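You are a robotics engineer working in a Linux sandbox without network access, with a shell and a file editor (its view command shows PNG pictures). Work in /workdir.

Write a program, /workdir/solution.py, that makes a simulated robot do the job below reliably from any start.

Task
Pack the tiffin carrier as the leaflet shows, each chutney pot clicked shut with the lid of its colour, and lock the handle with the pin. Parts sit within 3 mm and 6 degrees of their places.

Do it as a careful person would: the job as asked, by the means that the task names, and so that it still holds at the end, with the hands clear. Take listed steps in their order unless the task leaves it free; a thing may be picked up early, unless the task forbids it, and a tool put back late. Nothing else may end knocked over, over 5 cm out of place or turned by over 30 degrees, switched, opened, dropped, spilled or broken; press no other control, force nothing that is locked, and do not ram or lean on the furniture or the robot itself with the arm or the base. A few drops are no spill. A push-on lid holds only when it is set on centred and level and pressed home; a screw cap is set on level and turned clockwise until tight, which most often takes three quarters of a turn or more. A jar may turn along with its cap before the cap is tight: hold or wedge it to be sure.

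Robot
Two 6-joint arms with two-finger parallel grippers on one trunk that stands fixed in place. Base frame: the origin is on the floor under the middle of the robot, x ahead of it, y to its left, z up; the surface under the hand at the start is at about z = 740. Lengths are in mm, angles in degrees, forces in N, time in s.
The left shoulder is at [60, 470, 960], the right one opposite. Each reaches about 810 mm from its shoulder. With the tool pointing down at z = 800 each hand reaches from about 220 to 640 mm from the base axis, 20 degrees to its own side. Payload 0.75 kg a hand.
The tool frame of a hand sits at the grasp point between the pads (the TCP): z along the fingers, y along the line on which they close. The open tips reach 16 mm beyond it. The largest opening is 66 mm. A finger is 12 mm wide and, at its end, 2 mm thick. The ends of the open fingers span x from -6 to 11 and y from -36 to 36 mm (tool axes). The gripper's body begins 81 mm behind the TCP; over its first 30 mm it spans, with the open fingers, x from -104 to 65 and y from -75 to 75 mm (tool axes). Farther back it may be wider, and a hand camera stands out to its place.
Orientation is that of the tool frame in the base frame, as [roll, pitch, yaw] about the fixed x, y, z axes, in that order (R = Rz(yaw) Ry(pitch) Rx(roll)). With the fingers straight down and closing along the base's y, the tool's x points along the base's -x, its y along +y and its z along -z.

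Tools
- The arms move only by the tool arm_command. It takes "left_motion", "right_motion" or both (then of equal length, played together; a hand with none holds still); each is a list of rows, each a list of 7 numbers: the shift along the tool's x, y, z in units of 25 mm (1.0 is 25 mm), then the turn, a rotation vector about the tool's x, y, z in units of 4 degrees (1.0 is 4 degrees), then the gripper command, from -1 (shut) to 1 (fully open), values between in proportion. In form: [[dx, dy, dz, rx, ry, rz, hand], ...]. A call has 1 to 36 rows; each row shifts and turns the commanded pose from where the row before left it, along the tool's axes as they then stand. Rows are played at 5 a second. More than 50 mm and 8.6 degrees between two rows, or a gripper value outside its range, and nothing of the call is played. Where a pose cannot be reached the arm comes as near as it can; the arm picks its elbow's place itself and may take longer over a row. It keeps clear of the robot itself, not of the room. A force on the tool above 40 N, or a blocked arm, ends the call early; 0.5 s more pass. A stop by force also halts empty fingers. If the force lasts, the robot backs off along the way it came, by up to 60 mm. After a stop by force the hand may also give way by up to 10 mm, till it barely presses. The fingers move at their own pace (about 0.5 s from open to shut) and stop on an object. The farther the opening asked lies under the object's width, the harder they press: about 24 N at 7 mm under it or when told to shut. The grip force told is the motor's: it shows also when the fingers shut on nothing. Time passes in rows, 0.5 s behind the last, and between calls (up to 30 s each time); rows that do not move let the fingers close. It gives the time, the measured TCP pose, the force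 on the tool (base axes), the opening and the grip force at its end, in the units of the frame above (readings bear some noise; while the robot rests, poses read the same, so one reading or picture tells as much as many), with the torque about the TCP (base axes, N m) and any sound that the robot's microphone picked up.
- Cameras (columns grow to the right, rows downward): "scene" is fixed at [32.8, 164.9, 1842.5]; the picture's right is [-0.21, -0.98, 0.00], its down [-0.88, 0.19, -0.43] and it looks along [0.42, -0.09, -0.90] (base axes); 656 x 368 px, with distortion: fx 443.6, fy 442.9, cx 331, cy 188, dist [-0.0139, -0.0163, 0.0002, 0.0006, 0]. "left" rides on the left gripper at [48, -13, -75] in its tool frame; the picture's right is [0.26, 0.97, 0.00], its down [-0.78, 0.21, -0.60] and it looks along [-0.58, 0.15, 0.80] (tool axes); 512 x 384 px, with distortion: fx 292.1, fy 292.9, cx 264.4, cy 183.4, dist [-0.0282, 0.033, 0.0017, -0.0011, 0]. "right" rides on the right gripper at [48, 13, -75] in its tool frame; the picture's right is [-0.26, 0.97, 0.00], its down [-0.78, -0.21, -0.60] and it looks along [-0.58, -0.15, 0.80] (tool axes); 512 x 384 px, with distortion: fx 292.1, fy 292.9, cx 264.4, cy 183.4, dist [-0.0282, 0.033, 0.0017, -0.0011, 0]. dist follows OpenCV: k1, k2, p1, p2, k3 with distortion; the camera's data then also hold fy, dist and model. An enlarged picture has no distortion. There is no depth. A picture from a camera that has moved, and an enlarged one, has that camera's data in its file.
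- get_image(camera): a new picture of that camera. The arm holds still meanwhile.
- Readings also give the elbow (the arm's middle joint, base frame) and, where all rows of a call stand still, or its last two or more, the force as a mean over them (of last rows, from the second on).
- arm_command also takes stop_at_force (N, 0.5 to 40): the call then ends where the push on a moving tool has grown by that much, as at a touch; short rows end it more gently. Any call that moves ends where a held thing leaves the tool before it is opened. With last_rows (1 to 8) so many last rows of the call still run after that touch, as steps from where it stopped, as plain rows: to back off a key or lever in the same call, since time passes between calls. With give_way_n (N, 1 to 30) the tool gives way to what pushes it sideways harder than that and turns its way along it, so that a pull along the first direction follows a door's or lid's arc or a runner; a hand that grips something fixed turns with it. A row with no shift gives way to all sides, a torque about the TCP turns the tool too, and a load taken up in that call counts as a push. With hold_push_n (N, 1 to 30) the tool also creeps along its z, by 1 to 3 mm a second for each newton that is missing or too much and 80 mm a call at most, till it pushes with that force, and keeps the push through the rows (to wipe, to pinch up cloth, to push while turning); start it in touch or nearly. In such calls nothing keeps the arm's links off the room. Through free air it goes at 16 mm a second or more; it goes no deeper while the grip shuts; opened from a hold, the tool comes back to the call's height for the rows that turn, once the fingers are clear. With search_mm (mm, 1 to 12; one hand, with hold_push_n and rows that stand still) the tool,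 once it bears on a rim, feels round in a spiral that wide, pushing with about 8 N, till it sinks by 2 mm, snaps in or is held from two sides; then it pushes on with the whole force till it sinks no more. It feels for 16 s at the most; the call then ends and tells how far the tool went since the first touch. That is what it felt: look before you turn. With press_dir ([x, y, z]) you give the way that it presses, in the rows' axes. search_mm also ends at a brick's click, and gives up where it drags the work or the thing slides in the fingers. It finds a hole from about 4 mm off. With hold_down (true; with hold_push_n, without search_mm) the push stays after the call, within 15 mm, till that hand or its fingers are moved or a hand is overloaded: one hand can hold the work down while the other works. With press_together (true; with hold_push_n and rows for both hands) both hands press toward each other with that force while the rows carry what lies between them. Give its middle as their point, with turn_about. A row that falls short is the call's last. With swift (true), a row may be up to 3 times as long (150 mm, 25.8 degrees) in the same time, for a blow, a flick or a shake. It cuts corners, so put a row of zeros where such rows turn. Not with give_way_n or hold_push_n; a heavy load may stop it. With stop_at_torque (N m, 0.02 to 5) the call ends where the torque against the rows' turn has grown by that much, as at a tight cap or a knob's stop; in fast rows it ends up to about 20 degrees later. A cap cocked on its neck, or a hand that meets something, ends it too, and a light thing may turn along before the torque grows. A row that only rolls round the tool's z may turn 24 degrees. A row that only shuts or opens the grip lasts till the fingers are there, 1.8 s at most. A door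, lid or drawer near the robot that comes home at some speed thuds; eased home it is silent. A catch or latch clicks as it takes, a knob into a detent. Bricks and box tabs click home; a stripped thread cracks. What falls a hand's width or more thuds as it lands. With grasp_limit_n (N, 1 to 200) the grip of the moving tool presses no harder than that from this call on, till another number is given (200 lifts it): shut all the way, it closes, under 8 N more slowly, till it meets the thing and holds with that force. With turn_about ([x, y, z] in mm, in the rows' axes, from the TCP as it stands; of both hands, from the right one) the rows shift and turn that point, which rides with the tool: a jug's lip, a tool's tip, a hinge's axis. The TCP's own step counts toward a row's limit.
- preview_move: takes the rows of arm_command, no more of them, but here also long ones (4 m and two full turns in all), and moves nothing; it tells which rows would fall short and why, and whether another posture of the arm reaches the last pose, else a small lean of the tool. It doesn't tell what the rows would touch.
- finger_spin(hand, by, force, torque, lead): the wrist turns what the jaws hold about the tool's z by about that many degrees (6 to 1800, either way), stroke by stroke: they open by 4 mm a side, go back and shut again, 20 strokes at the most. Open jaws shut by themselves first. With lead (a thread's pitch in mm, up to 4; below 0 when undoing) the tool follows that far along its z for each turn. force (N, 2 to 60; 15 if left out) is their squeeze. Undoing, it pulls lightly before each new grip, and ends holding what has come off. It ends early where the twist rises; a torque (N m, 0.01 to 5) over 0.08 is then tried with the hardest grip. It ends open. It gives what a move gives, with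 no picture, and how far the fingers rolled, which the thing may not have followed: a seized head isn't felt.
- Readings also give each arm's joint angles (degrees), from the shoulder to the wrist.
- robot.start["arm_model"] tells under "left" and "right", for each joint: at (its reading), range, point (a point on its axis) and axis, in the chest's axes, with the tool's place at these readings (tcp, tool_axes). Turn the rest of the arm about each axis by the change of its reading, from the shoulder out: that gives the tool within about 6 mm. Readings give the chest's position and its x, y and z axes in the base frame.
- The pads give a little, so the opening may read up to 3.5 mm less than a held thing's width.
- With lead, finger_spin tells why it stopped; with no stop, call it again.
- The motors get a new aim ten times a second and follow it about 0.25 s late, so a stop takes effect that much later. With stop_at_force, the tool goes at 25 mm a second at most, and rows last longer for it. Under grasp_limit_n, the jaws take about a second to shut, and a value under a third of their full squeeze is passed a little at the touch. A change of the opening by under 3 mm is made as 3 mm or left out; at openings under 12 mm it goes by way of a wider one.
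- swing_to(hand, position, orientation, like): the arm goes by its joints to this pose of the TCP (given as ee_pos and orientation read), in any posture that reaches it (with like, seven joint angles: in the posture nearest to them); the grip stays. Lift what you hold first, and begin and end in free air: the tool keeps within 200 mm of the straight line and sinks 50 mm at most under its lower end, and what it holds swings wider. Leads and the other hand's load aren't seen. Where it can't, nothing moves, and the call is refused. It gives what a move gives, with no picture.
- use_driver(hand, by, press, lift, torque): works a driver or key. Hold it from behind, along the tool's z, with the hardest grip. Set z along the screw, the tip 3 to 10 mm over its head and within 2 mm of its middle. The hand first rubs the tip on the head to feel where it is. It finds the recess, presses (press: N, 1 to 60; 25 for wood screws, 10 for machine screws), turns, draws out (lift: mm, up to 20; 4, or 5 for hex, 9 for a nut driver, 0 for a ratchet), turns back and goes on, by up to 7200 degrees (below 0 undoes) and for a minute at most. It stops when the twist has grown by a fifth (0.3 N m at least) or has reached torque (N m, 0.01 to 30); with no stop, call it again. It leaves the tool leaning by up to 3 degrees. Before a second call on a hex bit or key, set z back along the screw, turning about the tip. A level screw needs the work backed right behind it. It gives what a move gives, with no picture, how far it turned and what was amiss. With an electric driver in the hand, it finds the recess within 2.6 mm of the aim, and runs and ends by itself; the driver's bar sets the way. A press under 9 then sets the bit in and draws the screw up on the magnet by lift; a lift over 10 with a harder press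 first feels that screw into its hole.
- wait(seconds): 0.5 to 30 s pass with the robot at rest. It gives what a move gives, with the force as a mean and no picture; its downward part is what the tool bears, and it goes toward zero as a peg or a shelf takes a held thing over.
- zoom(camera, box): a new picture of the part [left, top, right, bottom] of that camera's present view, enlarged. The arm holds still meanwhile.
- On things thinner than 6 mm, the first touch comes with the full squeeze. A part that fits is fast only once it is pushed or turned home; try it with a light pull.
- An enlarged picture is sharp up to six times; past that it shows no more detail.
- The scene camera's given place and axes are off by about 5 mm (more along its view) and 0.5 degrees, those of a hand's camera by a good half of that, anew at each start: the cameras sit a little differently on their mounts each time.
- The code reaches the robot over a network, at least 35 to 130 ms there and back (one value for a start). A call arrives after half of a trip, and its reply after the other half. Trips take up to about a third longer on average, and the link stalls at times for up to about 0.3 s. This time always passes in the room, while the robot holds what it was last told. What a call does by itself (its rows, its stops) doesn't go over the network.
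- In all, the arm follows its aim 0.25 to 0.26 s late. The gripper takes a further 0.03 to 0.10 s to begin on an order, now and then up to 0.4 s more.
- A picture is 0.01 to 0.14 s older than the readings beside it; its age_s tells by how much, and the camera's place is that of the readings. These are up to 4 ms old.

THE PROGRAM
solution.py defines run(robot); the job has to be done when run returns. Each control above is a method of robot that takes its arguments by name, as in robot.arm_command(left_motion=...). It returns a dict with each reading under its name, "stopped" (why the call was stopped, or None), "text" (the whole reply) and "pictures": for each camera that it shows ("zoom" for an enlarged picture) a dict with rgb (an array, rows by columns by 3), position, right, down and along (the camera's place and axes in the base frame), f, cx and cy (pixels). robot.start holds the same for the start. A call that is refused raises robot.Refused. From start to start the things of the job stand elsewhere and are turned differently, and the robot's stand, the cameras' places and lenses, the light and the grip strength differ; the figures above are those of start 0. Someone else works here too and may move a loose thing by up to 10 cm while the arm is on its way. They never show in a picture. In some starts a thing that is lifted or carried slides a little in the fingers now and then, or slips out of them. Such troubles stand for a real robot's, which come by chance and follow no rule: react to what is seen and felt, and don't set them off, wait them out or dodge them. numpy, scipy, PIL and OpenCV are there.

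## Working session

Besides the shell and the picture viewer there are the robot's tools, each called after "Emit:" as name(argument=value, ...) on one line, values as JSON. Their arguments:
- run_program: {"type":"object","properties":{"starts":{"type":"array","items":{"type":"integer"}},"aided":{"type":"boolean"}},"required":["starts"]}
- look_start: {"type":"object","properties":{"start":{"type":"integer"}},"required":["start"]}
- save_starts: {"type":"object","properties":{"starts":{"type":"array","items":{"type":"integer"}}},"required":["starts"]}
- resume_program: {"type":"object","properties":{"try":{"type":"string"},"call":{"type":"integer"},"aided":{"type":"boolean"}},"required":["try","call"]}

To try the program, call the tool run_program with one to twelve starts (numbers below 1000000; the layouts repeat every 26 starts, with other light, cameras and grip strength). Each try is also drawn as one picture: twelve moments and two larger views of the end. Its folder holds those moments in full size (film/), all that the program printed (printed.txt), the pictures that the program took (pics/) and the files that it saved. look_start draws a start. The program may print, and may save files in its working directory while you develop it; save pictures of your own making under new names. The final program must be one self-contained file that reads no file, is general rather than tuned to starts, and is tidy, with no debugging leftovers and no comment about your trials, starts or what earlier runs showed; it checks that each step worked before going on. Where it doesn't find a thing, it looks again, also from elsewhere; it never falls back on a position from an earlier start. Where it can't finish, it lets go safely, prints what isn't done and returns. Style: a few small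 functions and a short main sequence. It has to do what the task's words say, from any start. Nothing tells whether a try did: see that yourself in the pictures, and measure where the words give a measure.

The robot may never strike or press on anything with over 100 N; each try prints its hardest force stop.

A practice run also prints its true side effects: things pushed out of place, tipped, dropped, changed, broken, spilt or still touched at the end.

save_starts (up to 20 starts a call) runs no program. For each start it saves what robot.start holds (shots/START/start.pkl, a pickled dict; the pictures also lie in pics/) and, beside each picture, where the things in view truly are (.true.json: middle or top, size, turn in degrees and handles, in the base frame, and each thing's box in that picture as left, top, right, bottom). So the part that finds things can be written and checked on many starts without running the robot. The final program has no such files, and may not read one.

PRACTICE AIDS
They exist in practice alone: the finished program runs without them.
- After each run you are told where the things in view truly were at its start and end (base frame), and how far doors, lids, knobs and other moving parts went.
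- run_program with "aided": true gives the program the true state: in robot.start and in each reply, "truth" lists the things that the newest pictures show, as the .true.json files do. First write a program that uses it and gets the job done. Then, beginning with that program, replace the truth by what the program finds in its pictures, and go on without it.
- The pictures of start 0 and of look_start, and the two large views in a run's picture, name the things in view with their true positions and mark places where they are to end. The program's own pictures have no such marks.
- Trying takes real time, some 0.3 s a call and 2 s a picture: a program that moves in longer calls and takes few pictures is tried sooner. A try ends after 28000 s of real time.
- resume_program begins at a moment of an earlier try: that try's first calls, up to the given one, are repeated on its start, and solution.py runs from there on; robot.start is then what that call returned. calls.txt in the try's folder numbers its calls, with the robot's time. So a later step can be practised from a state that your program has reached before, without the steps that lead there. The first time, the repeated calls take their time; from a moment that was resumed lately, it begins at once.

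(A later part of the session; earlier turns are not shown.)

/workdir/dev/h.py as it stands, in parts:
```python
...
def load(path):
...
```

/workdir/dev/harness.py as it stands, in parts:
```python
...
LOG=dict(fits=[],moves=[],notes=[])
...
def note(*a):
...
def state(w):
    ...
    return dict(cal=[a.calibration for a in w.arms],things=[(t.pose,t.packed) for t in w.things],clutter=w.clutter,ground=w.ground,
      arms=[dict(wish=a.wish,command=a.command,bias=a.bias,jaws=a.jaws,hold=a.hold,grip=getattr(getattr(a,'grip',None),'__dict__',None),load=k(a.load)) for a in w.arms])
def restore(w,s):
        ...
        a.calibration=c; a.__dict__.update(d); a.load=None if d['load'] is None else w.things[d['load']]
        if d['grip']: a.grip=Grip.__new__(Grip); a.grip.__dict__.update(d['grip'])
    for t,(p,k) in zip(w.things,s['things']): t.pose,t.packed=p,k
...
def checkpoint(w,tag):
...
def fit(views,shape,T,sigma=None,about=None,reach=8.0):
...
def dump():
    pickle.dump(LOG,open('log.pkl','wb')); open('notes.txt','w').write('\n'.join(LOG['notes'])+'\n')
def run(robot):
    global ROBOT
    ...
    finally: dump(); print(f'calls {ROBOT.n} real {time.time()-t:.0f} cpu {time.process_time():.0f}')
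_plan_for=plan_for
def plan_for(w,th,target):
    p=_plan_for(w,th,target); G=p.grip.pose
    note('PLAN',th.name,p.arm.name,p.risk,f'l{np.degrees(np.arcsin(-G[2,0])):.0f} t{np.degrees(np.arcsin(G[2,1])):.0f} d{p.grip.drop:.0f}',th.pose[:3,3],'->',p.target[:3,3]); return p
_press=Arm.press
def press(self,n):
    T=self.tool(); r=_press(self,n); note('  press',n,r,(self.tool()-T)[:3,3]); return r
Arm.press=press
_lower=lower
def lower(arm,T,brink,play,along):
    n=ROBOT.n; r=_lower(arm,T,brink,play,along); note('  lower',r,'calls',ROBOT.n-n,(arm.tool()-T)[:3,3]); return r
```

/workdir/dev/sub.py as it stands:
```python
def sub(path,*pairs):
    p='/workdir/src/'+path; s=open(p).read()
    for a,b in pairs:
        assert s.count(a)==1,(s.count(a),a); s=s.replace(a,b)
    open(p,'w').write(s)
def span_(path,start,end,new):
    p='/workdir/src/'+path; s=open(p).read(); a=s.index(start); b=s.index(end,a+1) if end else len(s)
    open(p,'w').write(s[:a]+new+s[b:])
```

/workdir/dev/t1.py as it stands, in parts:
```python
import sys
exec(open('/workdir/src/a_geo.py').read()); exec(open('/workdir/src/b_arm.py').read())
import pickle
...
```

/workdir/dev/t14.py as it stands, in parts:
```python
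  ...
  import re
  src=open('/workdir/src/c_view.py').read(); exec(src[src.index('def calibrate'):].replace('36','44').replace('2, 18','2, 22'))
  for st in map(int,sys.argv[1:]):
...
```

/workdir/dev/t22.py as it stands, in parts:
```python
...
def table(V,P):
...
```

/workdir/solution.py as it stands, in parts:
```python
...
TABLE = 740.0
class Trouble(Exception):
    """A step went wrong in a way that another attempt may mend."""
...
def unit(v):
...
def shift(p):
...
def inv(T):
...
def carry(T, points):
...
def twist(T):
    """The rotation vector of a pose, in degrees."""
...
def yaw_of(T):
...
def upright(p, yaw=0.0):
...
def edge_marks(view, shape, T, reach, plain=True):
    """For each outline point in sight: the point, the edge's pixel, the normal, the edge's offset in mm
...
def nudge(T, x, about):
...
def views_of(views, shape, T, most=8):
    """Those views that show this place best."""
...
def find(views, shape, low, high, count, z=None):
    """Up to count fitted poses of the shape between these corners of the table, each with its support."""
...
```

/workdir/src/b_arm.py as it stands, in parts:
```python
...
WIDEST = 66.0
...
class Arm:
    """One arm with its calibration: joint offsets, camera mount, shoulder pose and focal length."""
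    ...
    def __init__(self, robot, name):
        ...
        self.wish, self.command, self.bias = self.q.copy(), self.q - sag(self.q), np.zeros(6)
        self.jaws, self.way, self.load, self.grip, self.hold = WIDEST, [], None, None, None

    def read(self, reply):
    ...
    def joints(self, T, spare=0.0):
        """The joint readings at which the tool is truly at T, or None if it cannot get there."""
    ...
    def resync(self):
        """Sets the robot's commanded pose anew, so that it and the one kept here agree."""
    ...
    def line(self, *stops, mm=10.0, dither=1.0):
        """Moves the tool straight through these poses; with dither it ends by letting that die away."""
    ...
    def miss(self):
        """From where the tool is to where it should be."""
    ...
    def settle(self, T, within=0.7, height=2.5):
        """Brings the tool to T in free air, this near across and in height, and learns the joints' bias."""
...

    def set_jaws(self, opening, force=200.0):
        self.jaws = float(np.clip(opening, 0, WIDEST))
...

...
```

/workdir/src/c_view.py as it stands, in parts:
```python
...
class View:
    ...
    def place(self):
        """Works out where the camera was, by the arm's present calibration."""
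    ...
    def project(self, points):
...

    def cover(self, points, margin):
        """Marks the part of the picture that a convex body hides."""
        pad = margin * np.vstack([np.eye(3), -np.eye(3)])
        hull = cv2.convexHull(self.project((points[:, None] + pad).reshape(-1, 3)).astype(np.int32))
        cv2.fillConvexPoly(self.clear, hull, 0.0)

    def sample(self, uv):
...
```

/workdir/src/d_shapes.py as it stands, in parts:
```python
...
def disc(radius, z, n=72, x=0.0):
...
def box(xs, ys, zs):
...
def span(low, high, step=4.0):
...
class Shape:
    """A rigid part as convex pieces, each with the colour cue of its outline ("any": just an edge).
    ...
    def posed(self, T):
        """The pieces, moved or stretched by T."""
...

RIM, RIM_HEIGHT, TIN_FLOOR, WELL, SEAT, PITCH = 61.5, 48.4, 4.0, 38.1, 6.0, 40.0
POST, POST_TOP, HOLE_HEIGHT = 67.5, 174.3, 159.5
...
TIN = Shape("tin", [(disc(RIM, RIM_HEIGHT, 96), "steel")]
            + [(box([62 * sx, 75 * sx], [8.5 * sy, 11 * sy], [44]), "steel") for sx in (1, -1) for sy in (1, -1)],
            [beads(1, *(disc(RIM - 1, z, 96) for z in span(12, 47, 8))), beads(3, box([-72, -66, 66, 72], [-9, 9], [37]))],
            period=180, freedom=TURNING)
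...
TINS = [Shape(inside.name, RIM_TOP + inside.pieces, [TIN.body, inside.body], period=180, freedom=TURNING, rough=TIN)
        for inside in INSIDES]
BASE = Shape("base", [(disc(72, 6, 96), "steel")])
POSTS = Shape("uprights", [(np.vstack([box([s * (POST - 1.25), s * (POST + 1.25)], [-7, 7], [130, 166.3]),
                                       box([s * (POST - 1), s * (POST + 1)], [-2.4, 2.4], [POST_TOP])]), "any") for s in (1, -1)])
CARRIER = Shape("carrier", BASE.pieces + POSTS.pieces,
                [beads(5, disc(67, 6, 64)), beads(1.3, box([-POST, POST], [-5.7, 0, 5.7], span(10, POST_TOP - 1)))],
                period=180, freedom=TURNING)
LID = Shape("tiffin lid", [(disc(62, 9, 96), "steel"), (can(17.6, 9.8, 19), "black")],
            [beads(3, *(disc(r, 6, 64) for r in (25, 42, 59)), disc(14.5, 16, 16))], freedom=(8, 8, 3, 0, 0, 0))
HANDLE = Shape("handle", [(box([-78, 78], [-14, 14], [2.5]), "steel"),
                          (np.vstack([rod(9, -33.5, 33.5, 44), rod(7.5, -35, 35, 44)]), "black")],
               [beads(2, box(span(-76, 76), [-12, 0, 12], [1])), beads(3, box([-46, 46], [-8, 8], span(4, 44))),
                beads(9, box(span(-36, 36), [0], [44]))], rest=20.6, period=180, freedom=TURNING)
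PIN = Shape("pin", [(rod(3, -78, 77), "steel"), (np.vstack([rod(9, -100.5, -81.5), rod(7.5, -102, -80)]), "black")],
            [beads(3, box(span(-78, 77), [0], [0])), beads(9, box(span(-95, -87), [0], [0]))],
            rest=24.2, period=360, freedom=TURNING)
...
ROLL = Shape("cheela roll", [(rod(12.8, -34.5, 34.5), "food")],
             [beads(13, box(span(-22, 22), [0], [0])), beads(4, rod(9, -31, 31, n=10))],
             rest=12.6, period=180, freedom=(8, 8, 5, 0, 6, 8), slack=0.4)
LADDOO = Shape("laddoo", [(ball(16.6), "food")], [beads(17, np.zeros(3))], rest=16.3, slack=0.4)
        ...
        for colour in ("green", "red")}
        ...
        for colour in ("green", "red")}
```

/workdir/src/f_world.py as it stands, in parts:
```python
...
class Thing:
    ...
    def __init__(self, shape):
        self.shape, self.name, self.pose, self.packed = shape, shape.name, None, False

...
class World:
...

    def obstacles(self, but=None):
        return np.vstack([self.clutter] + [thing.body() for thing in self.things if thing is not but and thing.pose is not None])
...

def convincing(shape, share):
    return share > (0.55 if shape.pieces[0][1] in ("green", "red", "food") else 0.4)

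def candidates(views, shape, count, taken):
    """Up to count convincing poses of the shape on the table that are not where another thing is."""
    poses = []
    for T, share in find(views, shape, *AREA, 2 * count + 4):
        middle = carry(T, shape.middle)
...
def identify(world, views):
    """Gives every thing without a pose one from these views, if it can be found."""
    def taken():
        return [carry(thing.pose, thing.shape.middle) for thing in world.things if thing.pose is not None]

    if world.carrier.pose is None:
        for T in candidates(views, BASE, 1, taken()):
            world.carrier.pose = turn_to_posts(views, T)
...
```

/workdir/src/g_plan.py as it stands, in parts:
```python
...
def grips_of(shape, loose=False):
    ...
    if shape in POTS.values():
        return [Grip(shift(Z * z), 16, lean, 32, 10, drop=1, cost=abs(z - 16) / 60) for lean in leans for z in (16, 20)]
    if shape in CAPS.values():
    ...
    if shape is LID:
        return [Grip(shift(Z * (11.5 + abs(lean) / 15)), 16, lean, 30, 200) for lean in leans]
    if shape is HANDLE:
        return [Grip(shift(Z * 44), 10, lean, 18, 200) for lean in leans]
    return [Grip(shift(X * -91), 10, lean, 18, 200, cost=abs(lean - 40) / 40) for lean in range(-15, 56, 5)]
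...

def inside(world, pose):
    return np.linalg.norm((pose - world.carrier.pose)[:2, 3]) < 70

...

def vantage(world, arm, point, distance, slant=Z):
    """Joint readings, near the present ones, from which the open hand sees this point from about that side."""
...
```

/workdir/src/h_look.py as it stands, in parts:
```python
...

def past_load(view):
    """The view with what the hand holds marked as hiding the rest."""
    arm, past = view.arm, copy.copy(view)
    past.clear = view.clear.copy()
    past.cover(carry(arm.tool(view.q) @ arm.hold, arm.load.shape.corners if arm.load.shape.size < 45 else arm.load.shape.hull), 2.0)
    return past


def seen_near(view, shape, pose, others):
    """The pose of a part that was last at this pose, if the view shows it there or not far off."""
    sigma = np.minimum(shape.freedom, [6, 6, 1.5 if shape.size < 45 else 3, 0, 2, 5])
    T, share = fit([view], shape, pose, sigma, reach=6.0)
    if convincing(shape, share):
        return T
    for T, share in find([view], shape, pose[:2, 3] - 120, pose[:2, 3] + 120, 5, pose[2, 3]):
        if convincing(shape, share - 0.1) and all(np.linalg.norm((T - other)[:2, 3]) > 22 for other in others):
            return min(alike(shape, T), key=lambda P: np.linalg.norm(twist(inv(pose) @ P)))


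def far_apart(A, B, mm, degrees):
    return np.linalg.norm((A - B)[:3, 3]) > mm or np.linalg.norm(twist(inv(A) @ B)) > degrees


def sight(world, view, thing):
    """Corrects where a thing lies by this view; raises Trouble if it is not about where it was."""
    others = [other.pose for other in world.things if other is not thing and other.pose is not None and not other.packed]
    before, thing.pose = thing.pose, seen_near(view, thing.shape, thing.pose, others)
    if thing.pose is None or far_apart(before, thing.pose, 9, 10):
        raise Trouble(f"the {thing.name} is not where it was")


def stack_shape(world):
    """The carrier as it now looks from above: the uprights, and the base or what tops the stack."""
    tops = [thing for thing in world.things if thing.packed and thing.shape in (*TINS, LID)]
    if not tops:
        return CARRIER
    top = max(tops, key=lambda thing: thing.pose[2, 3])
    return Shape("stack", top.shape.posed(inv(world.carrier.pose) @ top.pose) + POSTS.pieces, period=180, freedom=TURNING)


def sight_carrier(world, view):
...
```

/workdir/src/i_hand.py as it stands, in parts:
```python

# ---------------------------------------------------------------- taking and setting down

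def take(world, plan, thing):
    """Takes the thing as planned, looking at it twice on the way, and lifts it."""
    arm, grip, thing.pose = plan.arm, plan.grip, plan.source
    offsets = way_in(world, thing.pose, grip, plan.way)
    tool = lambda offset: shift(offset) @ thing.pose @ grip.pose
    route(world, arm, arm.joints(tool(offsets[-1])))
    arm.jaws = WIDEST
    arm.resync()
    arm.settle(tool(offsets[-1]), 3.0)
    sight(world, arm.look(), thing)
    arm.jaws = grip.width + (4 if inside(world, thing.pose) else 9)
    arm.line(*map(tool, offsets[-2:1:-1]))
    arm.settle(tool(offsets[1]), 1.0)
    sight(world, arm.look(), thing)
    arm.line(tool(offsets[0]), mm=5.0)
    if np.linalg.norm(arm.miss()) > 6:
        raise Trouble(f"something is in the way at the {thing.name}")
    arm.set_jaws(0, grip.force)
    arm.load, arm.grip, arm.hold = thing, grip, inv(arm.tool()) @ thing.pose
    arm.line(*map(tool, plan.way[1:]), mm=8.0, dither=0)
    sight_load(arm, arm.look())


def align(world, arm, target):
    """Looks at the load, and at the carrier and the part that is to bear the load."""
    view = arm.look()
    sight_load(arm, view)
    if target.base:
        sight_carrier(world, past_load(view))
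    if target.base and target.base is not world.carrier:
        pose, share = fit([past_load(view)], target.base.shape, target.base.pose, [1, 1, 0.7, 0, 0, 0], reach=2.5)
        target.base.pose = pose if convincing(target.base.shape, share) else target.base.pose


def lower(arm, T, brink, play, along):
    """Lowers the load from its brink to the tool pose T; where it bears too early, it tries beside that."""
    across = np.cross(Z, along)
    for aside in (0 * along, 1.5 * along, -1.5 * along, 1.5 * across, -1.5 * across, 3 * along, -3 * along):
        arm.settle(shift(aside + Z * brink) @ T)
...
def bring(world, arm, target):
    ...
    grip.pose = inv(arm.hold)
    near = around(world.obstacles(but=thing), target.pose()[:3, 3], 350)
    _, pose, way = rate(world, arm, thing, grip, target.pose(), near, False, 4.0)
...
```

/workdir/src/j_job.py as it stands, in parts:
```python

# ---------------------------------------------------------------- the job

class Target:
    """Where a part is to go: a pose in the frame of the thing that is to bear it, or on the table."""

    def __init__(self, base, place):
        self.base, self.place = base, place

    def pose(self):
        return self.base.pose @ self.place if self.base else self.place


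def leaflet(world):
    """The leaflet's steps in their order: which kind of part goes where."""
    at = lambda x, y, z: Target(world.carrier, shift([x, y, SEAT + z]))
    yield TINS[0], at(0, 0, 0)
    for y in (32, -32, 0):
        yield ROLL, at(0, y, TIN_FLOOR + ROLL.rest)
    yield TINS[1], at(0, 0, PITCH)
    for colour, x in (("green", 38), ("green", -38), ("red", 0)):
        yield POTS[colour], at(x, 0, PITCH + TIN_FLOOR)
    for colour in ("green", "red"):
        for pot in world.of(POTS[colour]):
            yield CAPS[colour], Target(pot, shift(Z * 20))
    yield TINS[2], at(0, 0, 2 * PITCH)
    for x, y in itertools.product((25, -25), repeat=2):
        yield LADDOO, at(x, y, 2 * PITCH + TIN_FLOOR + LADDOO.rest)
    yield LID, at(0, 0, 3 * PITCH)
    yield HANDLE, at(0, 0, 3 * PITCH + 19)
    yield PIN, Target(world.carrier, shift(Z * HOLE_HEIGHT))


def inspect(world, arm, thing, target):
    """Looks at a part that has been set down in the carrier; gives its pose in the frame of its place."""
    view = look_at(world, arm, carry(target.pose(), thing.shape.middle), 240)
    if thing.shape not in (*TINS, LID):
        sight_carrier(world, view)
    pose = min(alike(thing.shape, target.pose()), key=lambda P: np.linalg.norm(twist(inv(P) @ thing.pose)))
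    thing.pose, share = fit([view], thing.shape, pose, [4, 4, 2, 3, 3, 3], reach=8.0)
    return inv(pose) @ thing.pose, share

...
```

View /workdir/tmp/a.png

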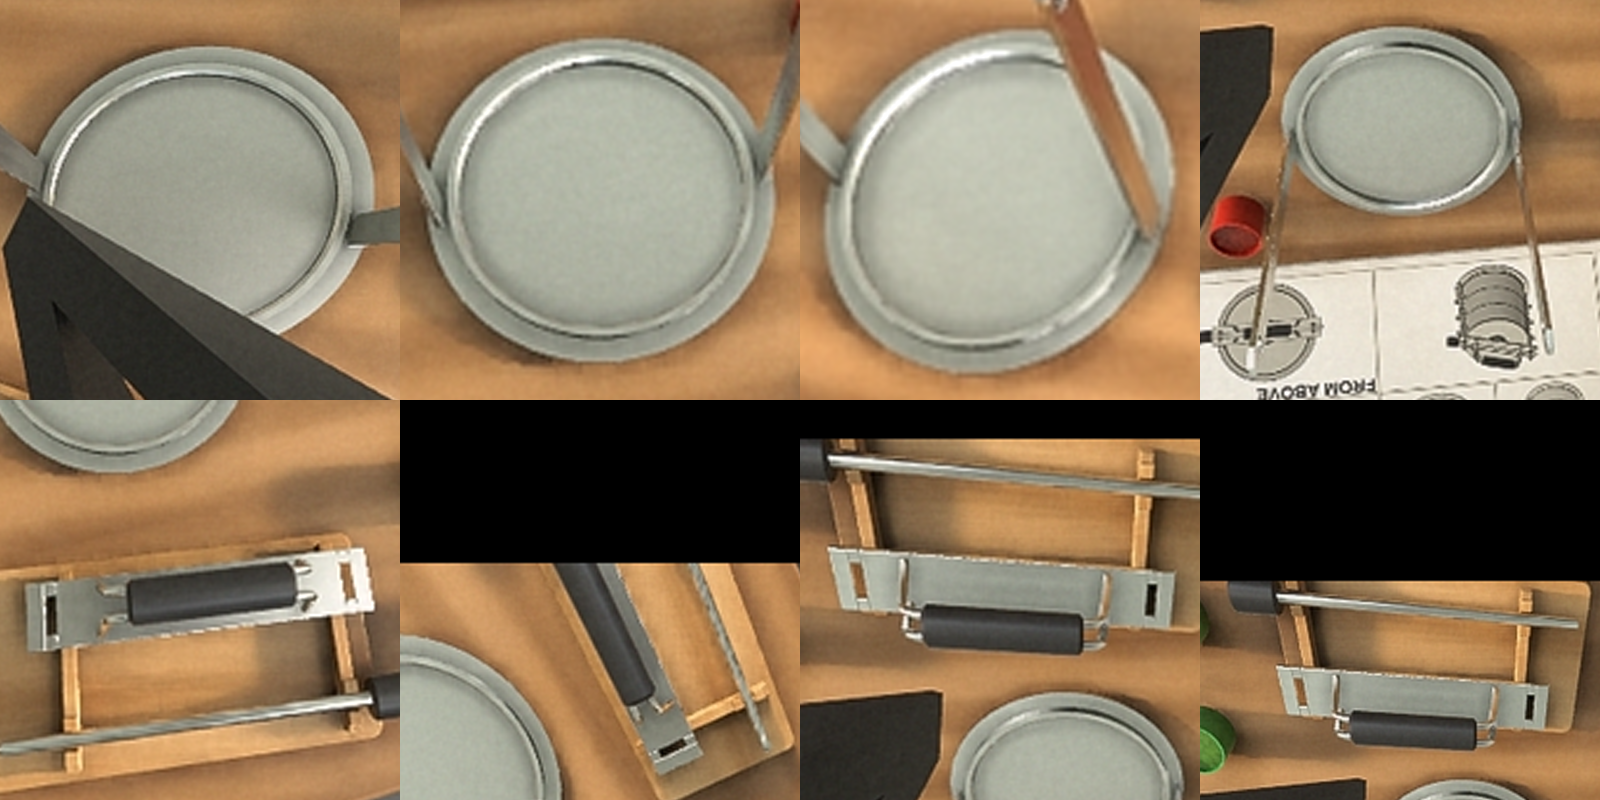

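```bash
cd /workdir && export OMP_NUM_THREADS=1 && python3 - <<'E'
exec(open('/workdir/dev/sub.py').read())
sub('c_view.py',('''    def cover(self, points, margin):
        """Marks the part of the picture that a convex body hides."""
        pad = margin * np.vstack([np.eye(3), -np.eye(3)])
        hull = cv2.convexHull(self.project((points[:, None] + pad).reshape(-1, 3)).astype(np.int32))
        cv2.fillConvexPoly(self.clear, hull, 0.0)
''','''    def shadow(self, points, margin):
        """1 in the part of the picture that a convex body takes up, 0 elsewhere."""
        pad = margin * np.vstack([np.eye(3), -np.eye(3)])
        hull = cv2.convexHull(self.project((points[:, None] + pad).reshape(-1, 3)).astype(np.int32))
        return cv2.fillConvexPoly(np.zeros_like(self.clear), hull, 1.0)

    def cover(self, points, margin):
        self.clear = self.clear * (1 - self.shadow(points, margin))

    def through(self, points):
        """The view through an opening with these corners."""
        view = copy.copy(self)
        view.clear = self.clear * self.shadow(points, 0.0)
        return view
'''))
sub('b_arm.py',("self.jaws, self.way, self.load, self.grip, self.hold = WIDEST, [], None, None, None","self.jaws, self.way, self.load, self.plan, self.hold = WIDEST, [], None, None, None"),
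('''    def set_jaws(''','''    def holding(self):
        return self.load is not None and self.opening > 0.5 * self.plan.grip.width

    def set_jaws('''))
span_('f_world.py','    def obstacles','def convincing','''    def obstacles(self, *but):
        return np.vstack([self.clutter] + [thing.body() for thing in self.things if thing not in but and thing.pose is not None])

    def taken(self):
        return [carry(thing.pose, thing.shape.middle) for thing in self.things if thing.pose is not None]

    def top(self):
        """The uppermost of the packed tins, or else the carrier."""
        return [thing for thing in self.things[:4] if thing.packed][-1]

    def move_stack(self, thing, pose):
        """Moves the carrier and all that is packed, so that this one of them is at this pose."""
        change = pose @ inv(thing.pose)
        for other in self.things:
            if other.packed:
                other.pose = change @ other.pose


''')
sub('f_world.py',("self.shape, self.name, self.pose, self.packed = shape, shape.name, None, False","self.shape, self.name, self.pose, self.packed = shape, shape.name, None, shape is CARRIER"),
('''def candidates(views, shape, count, taken):
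    """Up to count convincing poses of the shape on the table that are not where another thing is."""
    poses = []
    for T, share in find(views, shape, *AREA, 2 * count + 4):''','''def candidates(views, shape, count, taken, area=AREA, z=None):
    """Up to count convincing poses of the shape that are not where another thing is."""
    poses = []
    for T, share in find(views, shape, *area, 2 * count + 4, z):'''),
('''    def taken():
        return [carry(thing.pose, thing.shape.middle) for thing in world.things if thing.pose is not None]

''',''))
s=open('src/f_world.py').read().replace(', taken())',', world.taken())'); open('src/f_world.py','w').write(s)
s=open('src/g_plan.py').read().replace('obstacles(but=','obstacles('); open('src/g_plan.py','w').write(s)
sub('g_plan.py',("return [Grip(shift(Z * z), 16, lean, 32, 10, drop=1, cost","return [Grip(shift(Z * z), 16, lean, 32, 10, cost"),
("return [Grip(shift(Z * (11.5 + abs(lean) / 15)), 16, lean, 30, 200) for lean in leans]","return [Grip(shift(Z * (12 + abs(lean) / 15)), 16, lean, 35, 200) for lean in leans]"),
("return [Grip(shift(Z * 44), 10, lean, 18, 200) for lean in leans]","return [Grip(shift(Z * 44), 10, lean, 18, 200, tilt) for lean in leans for tilt in range(-20, 21, 10)]"),
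('''def vantage(''','''def nearer(world, arm):
    """A shift, of well under 5 cm, by which the tin in this hand can draw a far carrier better into reach."""
    others, middle, tool = world.obstacles(world.carrier, arm.load), world.carrier.pose[:3, 3], arm.tool()
    shifts = sorted(box(span(-42, 42, 6), span(-42, 42, 6), [0]), key=lambda d: (
        max(np.linalg.norm((middle + d - arm.shoulder)[:2]), 590) + 0.3 * np.linalg.norm(d)))
    free = lambda d: ((np.linalg.norm((others[:, :3] - middle - d)[:, :2], axis=1) - others[:, 3]).min() > 82
                      and room(arm, shift(d) @ tool, 12, others) > 8)
    return next(d for d in shifts if np.linalg.norm(d) < 10 or (np.linalg.norm(d) < 42 and free(d)))


def vantage('''))
span_('h_look.py','def past_load',None,'''def past_load(view):
    """The view with what the hand holds marked as hiding the rest."""
    arm, past = view.arm, copy.copy(view)
    shape = arm.load.shape.rough
    past.cover(carry(arm.tool(view.q) @ arm.hold, shape.hull if shape is TIN else shape.corners), 2.0)
    return past


def into_tin(world, view):
    """The view of what is inside the uppermost tin."""
    return view.through(carry(world.top().pose, disc(RIM - 3, RIM_HEIGHT)))


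def far_apart(A, B, mm, degrees):
    return np.linalg.norm((A - B)[:3, 3]) > mm or np.linalg.norm(twist(inv(A) @ B)) > degrees


def sight(view, thing):
    """Corrects where a loose thing lies by this view; raises Trouble if it is not about where it was."""
    shape = thing.shape
    pose, share = fit([view], shape, thing.pose, np.minimum(shape.freedom, [6, 6, 1.5, 0, 2, 5]), reach=6.0)
    if not convincing(shape, share) or far_apart(thing.pose, pose, 9, 10):
        raise Trouble(f"the {thing.name} is not where it was")
    thing.pose = pose


def sight_stack(world, view, doubt):
    """Corrects where the carrier stands, within about this doubt; raises Trouble if the view shows it gone."""
    top = world.top()
    shape = POSTS if world.of(LID)[0].packed else top.shape
    thing = world.carrier if shape is POSTS else top
    pose, share = fit([view], shape, thing.pose, [doubt, doubt, 1, 0, 0, doubt / 2], reach=2 * doubt + 1)
    if convincing(shape, share):
        world.move_stack(thing, pose)
    elif share < 0.2 and len(edge_marks(view, shape, thing.pose, 1.0)) > 25:
        raise Trouble("the carrier is not where it was")


def sight_load(arm, view):
    """Corrects how the load sits in the fingers by this view; raises Trouble if it is gone or far askew."""
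    tool, thing, shape = arm.tool(view.q), arm.load, arm.load.shape
    if not arm.holding():
        raise Trouble(f"the {thing.name} is not in the hand")
    if shape in (ROLL, LADDOO):
        squash = np.diag([1, np.clip(arm.opening / arm.plan.grip.width, 0.7, 1), 1, 1])
        shape = Shape(shape.name, shape.posed(inv(arm.hold) @ squash @ arm.hold), slack=shape.slack)
    pads = tool @ shift([2, 0, 14])
    fitted = lambda slid: fit([view], shape, nudge(tool @ arm.hold, slid, pads), [2, 1, 2, 3, 6, 2], pads, reach=6.0)
    T, share = fitted(np.zeros(6))
    if not convincing(shape, share - 0.1):
        slides = [np.array([x, 0, z, 0, pitch, 0]) for x in (-5, 0, 5) for z in (0, 5) for pitch in (-20, -10, 0, 10, 20)]
        T, share = max([(T, share + 0.05), *map(fitted, slides)], key=lambda pair: pair[1])
    if not convincing(shape, share):
        raise Trouble(f"the {thing.name} sits badly in the hand")
    thing.pose, arm.hold = T, inv(tool) @ T


def look_round(world, point):
    """Views of this point from above and from two sides, by the arm that is nearer to it."""
    arm, other = sorted(world.arms, key=lambda arm: np.linalg.norm(arm.shoulder - point))
    park(world, other)
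    inward = unit((arm.shoulder - point) * [1, 1, 0])
    return [look_at(world, arm, point, 300, Z + 0.2 * inward + side * np.cross(Z, inward)) for side in (0.35, 0, -0.35)]


def look_all_over(world):
    views = []
    for arm in world.arms:
        park(world, arm)
    for arm in world.arms:
        arm.set_jaws(WIDEST)
        views += tour(world, arm)
    return views


def find_carrier(world):
    """Looks for the carrier where it was, and then all over the table."""
    top = world.top()
    shape, z = BASE if top is world.carrier else top.shape, top.pose[2, 3]
    for look in (lambda: look_round(world, carry(top.pose, shape.middle)), lambda: look_all_over(world)):
        views = look()
        pose, share = fit(views_of(views, shape, top.pose), top.shape, top.pose, [5, 5, 1, 0, 0, 4])
        if world.of(LID)[0].packed:
            return sight_stack(world, views[1], 2.0)
        for T in [] if convincing(shape, share) else candidates(views, shape, 1, [], z=z):
            T = turn_to_posts(views, T) if shape is BASE else T
            pose, share = min(alike(top.shape, T), key=lambda P: np.linalg.norm(twist(inv(top.pose) @ P))), 1.0
        if convincing(shape, share):
            return world.move_stack(top, pose)
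    raise Trouble("the carrier is not in sight")


def find_again(world, thing):
    """Looks for a loose thing about where it was last, in the carrier, and then all over the table."""
    shape, last, top, thing.pose = thing.shape, thing.pose, world.top(), None
    if last is not None and not inside(world, last, 110):
        identify(world, look_round(world, np.r_[last[:2, 3], TABLE]))
    if thing.pose is None:
        views = look_round(world, carry(top.pose, TIN.middle))
        area = top.pose[:2, 3] - 50, top.pose[:2, 3] + 50
        for height in np.array([0, 12, 24]) + (TIN_FLOOR + shape.rest if shape.size < 45 else SEAT if top is world.carrier else PITCH):
            others = [] if shape.size > 45 else [carry(one.pose, one.shape.middle) for one in world.things[7:]
                                                 if one.packed and one.pose[2, 3] > top.pose[2, 3]]
            for T in candidates(views, shape, 1, others, area, top.pose[2, 3] + height) if thing.pose is None else ():
                thing.pose = fit(views, shape, T, [3, 3, 4, 6, 6, 6], reach=4.0)[0]
        identify(world, views)
    if thing.pose is None:
        identify(world, look_all_over(world))
''')
sub('g_plan.py',('''def inside(world, pose):
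    return np.linalg.norm((pose - world.carrier.pose)[:2, 3]) < 70''','''def inside(world, pose, radius=70):
    return np.linalg.norm((pose - world.carrier.pose)[:2, 3]) < radius'''))
open('src/i_hand.py','w').write('''

# ---------------------------------------------------------------- taking and setting down

class Target:
    """Where a part is to go: a pose in the frame of the thing that is to bear it, or else on the table."""

    def __init__(self, place, base=None):
        self.place, self.base = place, base

    def pose(self):
        return self.base.pose @ self.place if self.base else self.place


def approach(world, arm, way):
    """Takes the hand to the outer end of a way that it is to go in by."""
    route(world, arm, arm.joints(way[-1]))
    arm.resync()
    arm.settle(way[-1], 3.0, 6.0)
    arm.way = way


def withdraw(arm):
    """Draws the hand out from wherever it is on its way in."""
    way, arm.way, arm.wish = arm.way, [], arm.q.copy()
    gone = lambda T: np.linalg.norm((T - way[0])[:3, 3])
    rest = [T for T in way if gone(T) > gone(arm.tool()) + 3]
    for stops, mm in ((rest[:1], 4.0), (rest[1:], 10.0)):
        if stops:
            arm.line(*stops, mm=mm, dither=0)


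def take(world, plan, thing):
    """Takes the thing as planned, looking at it twice on the way, and lifts it."""
    arm, grip, thing.pose = plan.arm, plan.grip, plan.source
    along = lambda offsets: [shift(offset) @ thing.pose @ grip.pose for offset in offsets]
    offsets, packed = way_in(world, thing.pose, grip, plan.way), inside(world, thing.pose)
    look = lambda: into_tin(world, arm.look()) if packed and thing.shape.size < 45 else arm.look()
    arm.jaws = WIDEST
    approach(world, arm, along(offsets))
    sight(look(), thing)
    arm.jaws = grip.width + (4 if packed else 9)
    arm.line(*along(offsets)[-2:0:-1])
    arm.settle(along(offsets)[1], 1.2, 4.0)
    sight(look(), thing)
    arm.way = along(offsets)
    arm.line(arm.way[0], mm=5.0)
    for _ in range(3):
        if 1.5 < abs(arm.miss()[2]) < 7:
            arm.line(shift(Z * arm.miss()[2] / 2) @ arm.way[0])
            arm.wish = arm.joints(arm.way[0])
    if np.linalg.norm(arm.miss()) > 7:
        raise Trouble(f"something is in the way at the {thing.name}")
    arm.set_jaws(0, grip.force)
    arm.load, arm.plan, arm.hold, arm.way = thing, plan, inv(arm.tool()) @ thing.pose, along(plan.way)
    withdraw(arm)
    sight_load(arm, arm.look())


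class Placing:
    """The way by which the load in this hand goes to a target, kept up to date by looking."""

    def __init__(self, world, arm, target):
        self.world, self.arm, self.target, thing = world, arm, target, arm.load
        self.grip = copy.copy(arm.plan.grip)
        self.grip.pose, self.grip.drop = inv(arm.hold), self.grip.drop if target.base else min(self.grip.drop, 1)
        near = around(world.obstacles(thing), target.pose()[:3, 3], 350)
        _, pose, self.offsets = rate(world, arm, thing, self.grip, target.pose(), near, False, 4.0)
        if pose is None:
            raise Trouble(f"the {thing.name} cannot be set down as it is held")
        self.variant = inv(target.pose()) @ pose
        approach(world, arm, [self.tool(offset) for offset in self.offsets])

    def tool(self, offset=0 * Z):
        return shift(offset + Z * self.grip.drop) @ self.target.pose() @ self.variant @ inv(self.arm.hold)

    def align(self):
        """Looks at the load, at the carrier, and at the pot if that is to bear the load."""
        view, base = self.arm.look(), self.target.base
        sight_load(self.arm, view)
        sight_stack(self.world, past_load(view), 1.5)
        if base.shape in POTS.values():
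            pose, share = fit([into_tin(self.world, past_load(view))], base.shape, base.pose, [0.7, 0.7, 0.3, 0, 0, 0], reach=2.0)
            base.pose = pose if convincing(base.shape, share) else base.pose
        self.arm.way = [self.tool(offset) for offset in self.offsets]


def lower(arm, T, brink, play, along):
    """Lowers the load from its brink to the tool pose T; where it bears too early, it tries beside that."""
    across = np.cross(Z, along)
    for aside in (0 * along, 1.5 * along, -1.5 * along, 1.5 * across, -1.5 * across, 3 * along, -3 * along):
        arm.settle(shift(aside + Z * brink) @ T)
        for height in [brink - 15, 12, -4] if brink > 30 else [brink - 15, -4] if brink > 15 else [-4]:
            arm.line(shift(aside + Z * height) @ T, mm=6.0)
            if (arm.tool() - T)[2, 3] > (height + 6 if height > 0 else play):
                break
        else:
            return
        brink = brink if height > 0 else min(brink, (arm.tool() - T)[2, 3] + 8)
    raise Trouble(f"the {arm.load.name} does not go down into its place")


def release(arm, fall=0.0):
    """Lets go of the load and draws the hand back."""
    arm.set_jaws(max(arm.plan.grip.width + 4, 12))
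    arm.load.pose, arm.load = shift(-Z * fall) @ arm.tool() @ arm.hold, None
    arm.way = [shift((arm.tool() - arm.way[0])[:3, 3] * [1, 1, 0]) @ T for T in arm.way]
    withdraw(arm)


def lay_down(world, arm, pose):
    """Lays the load down at this pose outside the carrier."""
    placing = Placing(world, arm, Target(pose))
    arm.line(*arm.way[-2:0:-1], placing.tool(), mm=5.0)
    release(arm, placing.grip.drop)


def put(world, arm, target):
    """Sets the load into the carrier, lets go and draws back."""
    shape, placing = arm.load.shape, Placing(world, arm, target)
    tips = world.carrier.pose[2, 3] + POST_TOP - target.pose()[2, 3]
    brink = tips - 30 if shape in TINS else tips + 7 if shape is HANDLE else 13
    placing.align()
    arm.line(*(placing.tool(offset) for offset in placing.offsets[::-1] if offset[2] > max(brink, 24) + 5),
             placing.tool(Z * max(brink, 24)))
    placing.align()
    if placing.grip.drop:
        arm.line(placing.tool(Z * 6), mm=5.0)
        arm.settle(placing.tool(), 0.8, 2.5)
    else:
        lower(arm, placing.tool(), brink, 8 if shape in CAPS.values() else 4.5, world.carrier.pose[:3, 0])
    if shape is TINS[0] and np.linalg.norm(pull := nearer(world, arm)) >= 10:
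        before = arm.tool()
        arm.line(shift(pull) @ arm.tool(arm.wish), mm=3.0)
        pulled = shift((arm.tool() - before)[:3, 3] * [1, 1, 0])
        world.move_stack(world.carrier, pulled @ world.carrier.pose)
    release(arm, placing.grip.drop)


def click_shut(world, arm, cap):
    """Presses a lid home on its pot with the closed fingers, as gently as will do."""
    top, best = cap.pose @ shift(Z * 9.5), (2.5, None, None)
    near = around(world.obstacles(cap), top[:3, 3], 250)
    for lean, tilt in itertools.product(range(-30, 46, 10), range(-30, 31, 10)):
        grip = Grip(np.eye(4), 16, lean, 0, 0, tilt)
        tips = carry(grip.pose, box([-4, 8], [0], [16]))
        grip.pose = shift(-tips[tips[:, 2] < tips[:, 2].min() + 0.1].mean(0)) @ grip.pose
        risk, pose, offsets = rate(world, arm, cap, grip, top, near, False, best[0] - 3 * grip.cost)
        best = best if pose is None else (risk + 3 * grip.cost, pose @ grip.pose, offsets)
    _, T, offsets = best
    if T is None:
        raise Trouble(f"the fingers do not reach the {cap.name}")
    arm.set_jaws(0, 10)
    approach(world, arm, [shift(offset) @ T for offset in offsets])
    arm.line(*arm.way[-2:0:-1])
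    arm.settle(shift(Z * 12) @ T)
    arm.line(T, mm=4.0)
    clicked = any(arm.press(newtons) for newtons in (12, 22, 32))
    withdraw(arm)
    return clicked


def insert_pin(world, arm, target):
    """Pushes the pin through both uprights."""
    placing = Placing(world, arm, target)
    out = unit(placing.offsets[-1])
    placing.align()
    for depth in (156, 152, 135, 80, 20, 10, 0):
        arm.settle(placing.tool(out * depth), 0.7, 0.8) if depth in (152, 20) else arm.line(placing.tool(out * depth), mm=4.0)
        placing.align()
    arm.way = [arm.tool() @ shift(-Z * back) for back in (0, 20, 50)]
    release(arm)
''')
open('src/j_job.py','w').write('''

# ---------------------------------------------------------------- the job

def leaflet(world):
    """The leaflet's steps in their order: which kind of part goes where."""
    carrier, ribbed, wells, quartered = world.things[:4]
    yield TINS[0], Target(shift(Z * SEAT), carrier)
    for y in (LANE, -LANE, 0):
        yield ROLL, Target(shift([0, y, TIN_FLOOR + ROLL.rest]), ribbed)
    yield TINS[1], Target(shift(Z * PITCH), ribbed)
    for colour, x in (("green", -WELL), ("green", WELL), ("red", 0)):
        yield POTS[colour], Target(shift([x, 0, TIN_FLOOR]), wells)
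    for colour in ("green", "red"):
        for pot in world.of(POTS[colour]):
            yield CAPS[colour], Target(shift(Z * CAP_HEIGHT), pot)
    yield TINS[2], Target(shift(Z * PITCH), wells)
    for x, y in itertools.product((-QUARTER, QUARTER), repeat=2):
        yield LADDOO, Target(shift([x, y, TIN_FLOOR + LADDOO.rest]), quartered)
    yield LID, Target(shift(Z * PITCH), quartered)
    yield HANDLE, Target(shift(Z * HANDLE_HEIGHT), carrier)
    yield PIN, Target(shift(Z * HOLE_HEIGHT), carrier)


def inspect(world, arm, thing, target):
    """Looks at a part that has been set into the carrier; raises Trouble unless it sits in its place."""
    shape = thing.shape
    view = look_at(world, arm, carry(target.pose(), shape.middle), 240)
    if shape not in (*TINS, LID):
        sight_stack(world, view, 3.0)
    view = into_tin(world, view) if shape.size < 45 else view
    thing.pose, share = fit([view], shape, target.pose(), [4, 4, 3, 3, 3, 3 * bool(shape.period)], reach=7.0)
    off = inv(target.pose()) @ thing.pose
    tilt, lift, aside = np.linalg.norm(twist(off)[:2]), off[2, 3], np.linalg.norm(off[:2, 3])
    if not convincing(shape, share) or tilt > 5 or lift > 4.5 or aside > 5:
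        raise Trouble(f"the {thing.name} does not sit in its place")
    thing.pose = upright([*thing.pose[:2, 3], target.pose()[2, 3]], yaw_of(thing.pose))
    if shape in TINS:
        world.move_stack(target.base, thing.pose @ inv(target.place))


def move(world, thing, target):
    """Makes the next move of a thing: into its place, or to a spot where it can be taken better."""
    plan = plan_for(world, thing, goal := target.pose())
    arm = plan.arm
    park(world, world.helper if arm is world.packer else world.packer)
    take(world, plan, thing)
    if plan.target is not goal:
        lay_down(world, arm, plan.target)
        arm.set_jaws(WIDEST)
        return sight(arm.look(), thing)
    (insert_pin if thing.shape is PIN else put)(world, arm, target)
    if thing.shape in CAPS.values():
        thing.pose = target.pose()
        click_shut(world, arm, thing)
    inspect(world, arm, thing, target)
    thing.packed = True


def empty_hands(world):
    """Draws both hands out, and lays what one of them holds back where it was taken."""
    for arm in world.arms:
        for _ in range(3):
            try:
                if arm.load and not arm.holding():
                    arm.load.pose, arm.load = arm.tool() @ arm.hold, None
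                withdraw(arm)
                if arm.load:
                    lay_down(world, arm, arm.plan.source)
                break
            except Trouble as why:
                print(why)


def pack(world, shape, target):
    """Brings one part of this kind into its place; after trouble it looks again and tries anew."""
    troubles = 0
    for _ in range(12):
        loose = sorted((thing for thing in world.of(shape) if not thing.packed), key=lambda thing: (
            np.inf if thing.pose is None else 0 if inside(world, thing.pose) else np.linalg.norm(thing.pose[:3, 3] - world.packer.shoulder)))
        thing = loose[0]
        try:
            if thing.pose is None:
                raise Trouble(f"the {thing.name} is not in sight")
            move(world, thing, target)
        except Trouble as why:
            print(why)
            troubles += 1
            empty_hands(world)
            if troubles > 4:
                break
            find_again(world, thing)
            find_carrier(world)
        if thing.packed:
            return
    raise Trouble(f"the {shape.name} is not packed")
''')
sub('d_shapes.py',("RIM, RIM_HEIGHT, TIN_FLOOR, WELL, SEAT, PITCH = 61.5, 48.4, 4.0, 38.1, 6.0, 40.0","RIM, RIM_HEIGHT, TIN_FLOOR, SEAT, PITCH = 61.5, 48.4, 4.0, 6.0, 42.0\nLANE, WELL, QUARTER, CAP_HEIGHT, HANDLE_HEIGHT = 31.5, 38.1, 25.0, 20.0, 151.0"))
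E
python3 - <<'E'
s=open('/workdir/dev/harness.py').read()
s=s.replace("""hold=a.hold,grip=getattr(getattr(a,'grip',None),'__dict__',None),load=k(a.load)) for a in w.arms])""","""hold=a.hold,way=a.way,plan=None if a.plan is None else dict(source=a.plan.source,way=a.plan.way,grip=a.plan.grip.__dict__),load=k(a.load)) for a in w.arms])""")
s=s.replace("""        if d['grip']: a.grip=Grip.__new__(Grip); a.grip.__dict__.update(d['grip'])""","""        if d['plan']: a.plan=Plan.__new__(Plan); a.plan.__dict__.update(d['plan']); a.plan.arm=a; a.plan.grip=Grip.__new__(Grip); a.plan.grip.__dict__.update(d['plan']['grip'])""")
s=s.replace("def run(robot):","def print(*a,_p=print): note('PRINT',*a); _p(*a) if a and str(a[0])[:5] in('calls','EXC','resum') else None\ndef run(robot):")
open('/workdir/dev/harness.py','w').write(s)
open('/workdir/dev/e1.py','w').write('''_plan_for=plan_for
def plan_for(w,th,target):
    p=_plan_for(w,th,target); G=p.grip.pose
    note('PLAN',th.name,p.arm.name,p.risk,f'l{np.degrees(np.arcsin(-G[2,0])):.0f} t{np.degrees(np.arcsin(G[2,1])):.0f} d{p.grip.drop:.0f}',th.pose[:3,3],'->',p.target[:3,3]); return p
_press=Arm.press
def press(self,n):
    T=self.tool(); r=_press(self,n); note('  press',n,r,(self.tool()-T)[:3,3]); return r
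Arm.press=press
_lower=lower
def lower(arm,T,brink,play,along):
    n=ROBOT.n
    try: _lower(arm,T,brink,play,along)
    finally: note('  lower calls',ROBOT.n-n,(arm.tool()-T)[:3,3])
_nearer=nearer
def nearer(w,a): d=_nearer(w,a); note('  nearer',d); return d
_take=take
def take(w,plan,th): _take(w,plan,th); plan.arm.resync(); checkpoint(w,'holding '+th.name)
_inspect=inspect
def inspect(w,arm,th,tg):
    try: _inspect(w,arm,th,tg)
    finally:
        f=LOG['fits'][-1]; off=inv(f['T0'])@f['T']; T=ROBOT.last.get('truth') or []
        C=[t for t in T if t['name']=='tiffin carrier']; tr=[]
        for t in T if C else []:
            d=carry(inv(upright([*C[0]['centre'][:2],740],C[0]['yaw']+180)),t['centre'])
            if np.hypot(*d[:2])<70 and t['name'][:5]==th.name[:5].replace('handl','carry').replace('pin','tiffi'): tr.append((d.round().tolist(),t['yaw']-C[0]['yaw'],t['tilt']))
        note('SEEN',th.name,off[:3,3],twist(off),f['share'],tr)
def experiment(w,tag):
    if not tag: survey(w); checkpoint(w,'survey')
    WATCH[0]=True; done=sum(t.packed for t in w.things)-1
    for k,(shape,tg) in enumerate(leaflet(w)):
        if k<done: continue
        for a in w.arms:
            if a.load:
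                th=a.load; (insert_pin if shape is PIN else put)(w,a,tg)
                if shape in CAPS.values(): th.pose=tg.pose(); click_shut(w,a,th)
                inspect(w,a,th,tg); th.packed=True; break
        else: pack(w,shape,tg)
        w.packer.resync(); checkpoint(w,shape.name); dump()
''')
E
sed -i 's/for t,(p,k) in zip(w.things,s\[.things.\]): t.pose,t.packed=p,k/for t,(p,k) in zip(w.things,s["things"]): t.pose,t.packed=p,k or t.shape is CARRIER/' dev/h.py
dev/mk.sh dev/e1.py; python3 -m pyflakes solution.py 2>&1 | head; (python3 dev/t13.py 10 4 > tmp/o1 & python3 dev/t13.py 11 1 > tmp/o2; wait); cat tmp/o1 tmp/o2
```

```text
python3.13: No module named pyflakes
start 10 [522. 237.] 53s ribt: l0.05 l0 t0 d0 | cheo: FAIL | cheo: r0.09 l0 t-8 d1>338,28 l0.79 l0 t0 d14 | cheo: r0.09 l0 t-8 d1>338,28 l0.58 l0 t18 d12 | thrt: l0.05 l0 t0 d0 | grep: l0.18 l20 t0 d0 | grep: l0.20 l20 t0 d0 | redp: l0.05 l-5 t0 d0 | grel: l0.20 l10 t0 d0 | grel: l0.88 l-30 t0 d0 | redl: l0.15 l5 t0 d0 | quat: l0.54 l-25 t0 d0 | ladd: l0.52 l-20 t0 d7 | ladd: r0.12 l-5 t-20 d1>344,82 l0.35 l-10 t0 d4 | ladd: r0.16 l5 t-20 d1>344,82 l0.36 l-10 t0 d4 | ladd: FAIL | tifl: l0.05 l-5 t0 d0 | hand: l0.06 l-5 t10 d0 | pinp: l1.19 l0 t0 d0
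start 4 [556.  79.] 39s ribt: l0.18 l-10 t0 d0 | cheo: r0.25 l-30 t8 d1>464,22 l1.13 l-8 t0 d14 | cheo: r0.19 l-20 t-8 d1>476,-2 l1.35 l0 t-30 d12 | cheo: r0.15 l-10 t-16 d1>476,-2 l0.66 l0 t18 d12 | thrt: l0.19 l-10 t0 d0 | grep: l0.30 l-30 t0 d0 | grep: r0.04 l-5 t0 d0>332,-68 r0.04 l-5 t0 d0>332,-68 r0.04 l-5 t0 d0>332,-68 r0.04 l-5 t0 d0>332,-68 | redp: r0.41 l40 t0 d0>332,-68 l0.32 l15 t0 d0 | grel: FAIL | grel: r0.29 l-25 t0 d0>350,-86 l0.40 l-30 t0 d0 | redl: r0.15 l-10 t0 d0>350,-86 l0.39 l15 t0 d0 | quat: l0.20 l-10 t0 d0 | ladd: r0.08 l0 t0 d1>350,-86 l0.59 l25 t0 d7 | ladd: r0.07 l-5 t0 d1>350,-86 l0.62 l-25 t-8 d7 | ladd: r0.07 l-5 t0 d1>350,-86 l0.71 l-25 t0 d7 | ladd: r0.07 l-5 t0 d1>350,-86 l1.13 l10 t8 d7 | tifl: l0.15 l-20 t0 d0 | hand: l0.15 l9 t20 d0 | pinp: r0.46 l40 t0 d0
start 11 [544. 153.] 55s ribt: l0.05 l0 t0 d0 | cheo: r0.08 l0 t0 d1>326,22 l0.80 l0 t0 d14 | cheo: r0.08 l0 t0 d1>326,22 l0.94 l-16 t0 d14 | cheo: r0.08 l0 t0 d1>356,-20 l0.59 l0 t18 d12 | thrt: l0.05 l0 t0 d0 | grep: l0.22 l20 t0 d0 | grep: l0.32 l-30 t0 d0 | redp: r0.06 l0 t0 d0>338,-2 l0.08 l5 t0 d0 | grel: FAIL | grel: r0.39 l-30 t0 d0>338,-2 l0.26 l10 t0 d0 | redl: r0.17 l10 t0 d0>338,-2 l0.18 l5 t0 d0 | quat: l0.53 l-25 t0 d0 | ladd: l0.45 l15 t0 d7 | ladd: r0.17 l-14 t20 d1>338,-2 l0.42 l-10 t0 d4 | ladd: r0.08 l-5 t0 d1>338,-2 l0.44 l-15 t0 d7 | ladd: r0.22 l-23 t20 d1>338,-2 l0.45 l-5 t8 d7 | tifl: l0.09 l10 t0 d0 | hand: l0.09 l5 t10 d0 | pinp: r0.45 l40 t0 d0
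start 1 [513. 187.] 64s ribt: l0.05 l0 t0 d0 | cheo: l0.15 l-20 t-8 d1>326,400 l0.78 l-8 t0 d14 | cheo: r0.09 l0 t0 d1>332,-26 l0.81 l0 t0 d14 | cheo: r0.07 l-10 t0 d1>308,-44 l0.59 l0 t18 d12 | thrt: l0.05 l0 t0 d0 | grep: l0.18 l20 t0 d0 | grep: l0.20 l20 t0 d0 | redp: r0.13 l-15 t0 d0>296,22 l0.05 l-5 t0 d0 | grel: l0.94 l45 t0 d0>308,322 l0.23 l10 t0 d0 | grel: l0.54 l35 t0 d0 | redl: l0.16 l5 t0 d0 | quat: l0.05 l0 t0 d0 | ladd: l0.40 l-10 t0 d4 | ladd: r0.08 l-5 t0 d1>296,22 l0.36 l-10 t0 d4 | ladd: r0.08 l-5 t0 d1>296,22 l0.36 l-10 t0 d4 | ladd: r0.10 l0 t0 d1>296,22 l0.35 l-10 t0 d4 | tifl: l0.05 l0 t0 d0 | hand: l0.06 l-5 t10 d0 | pinp: r0.46 l40 t0 d0
```

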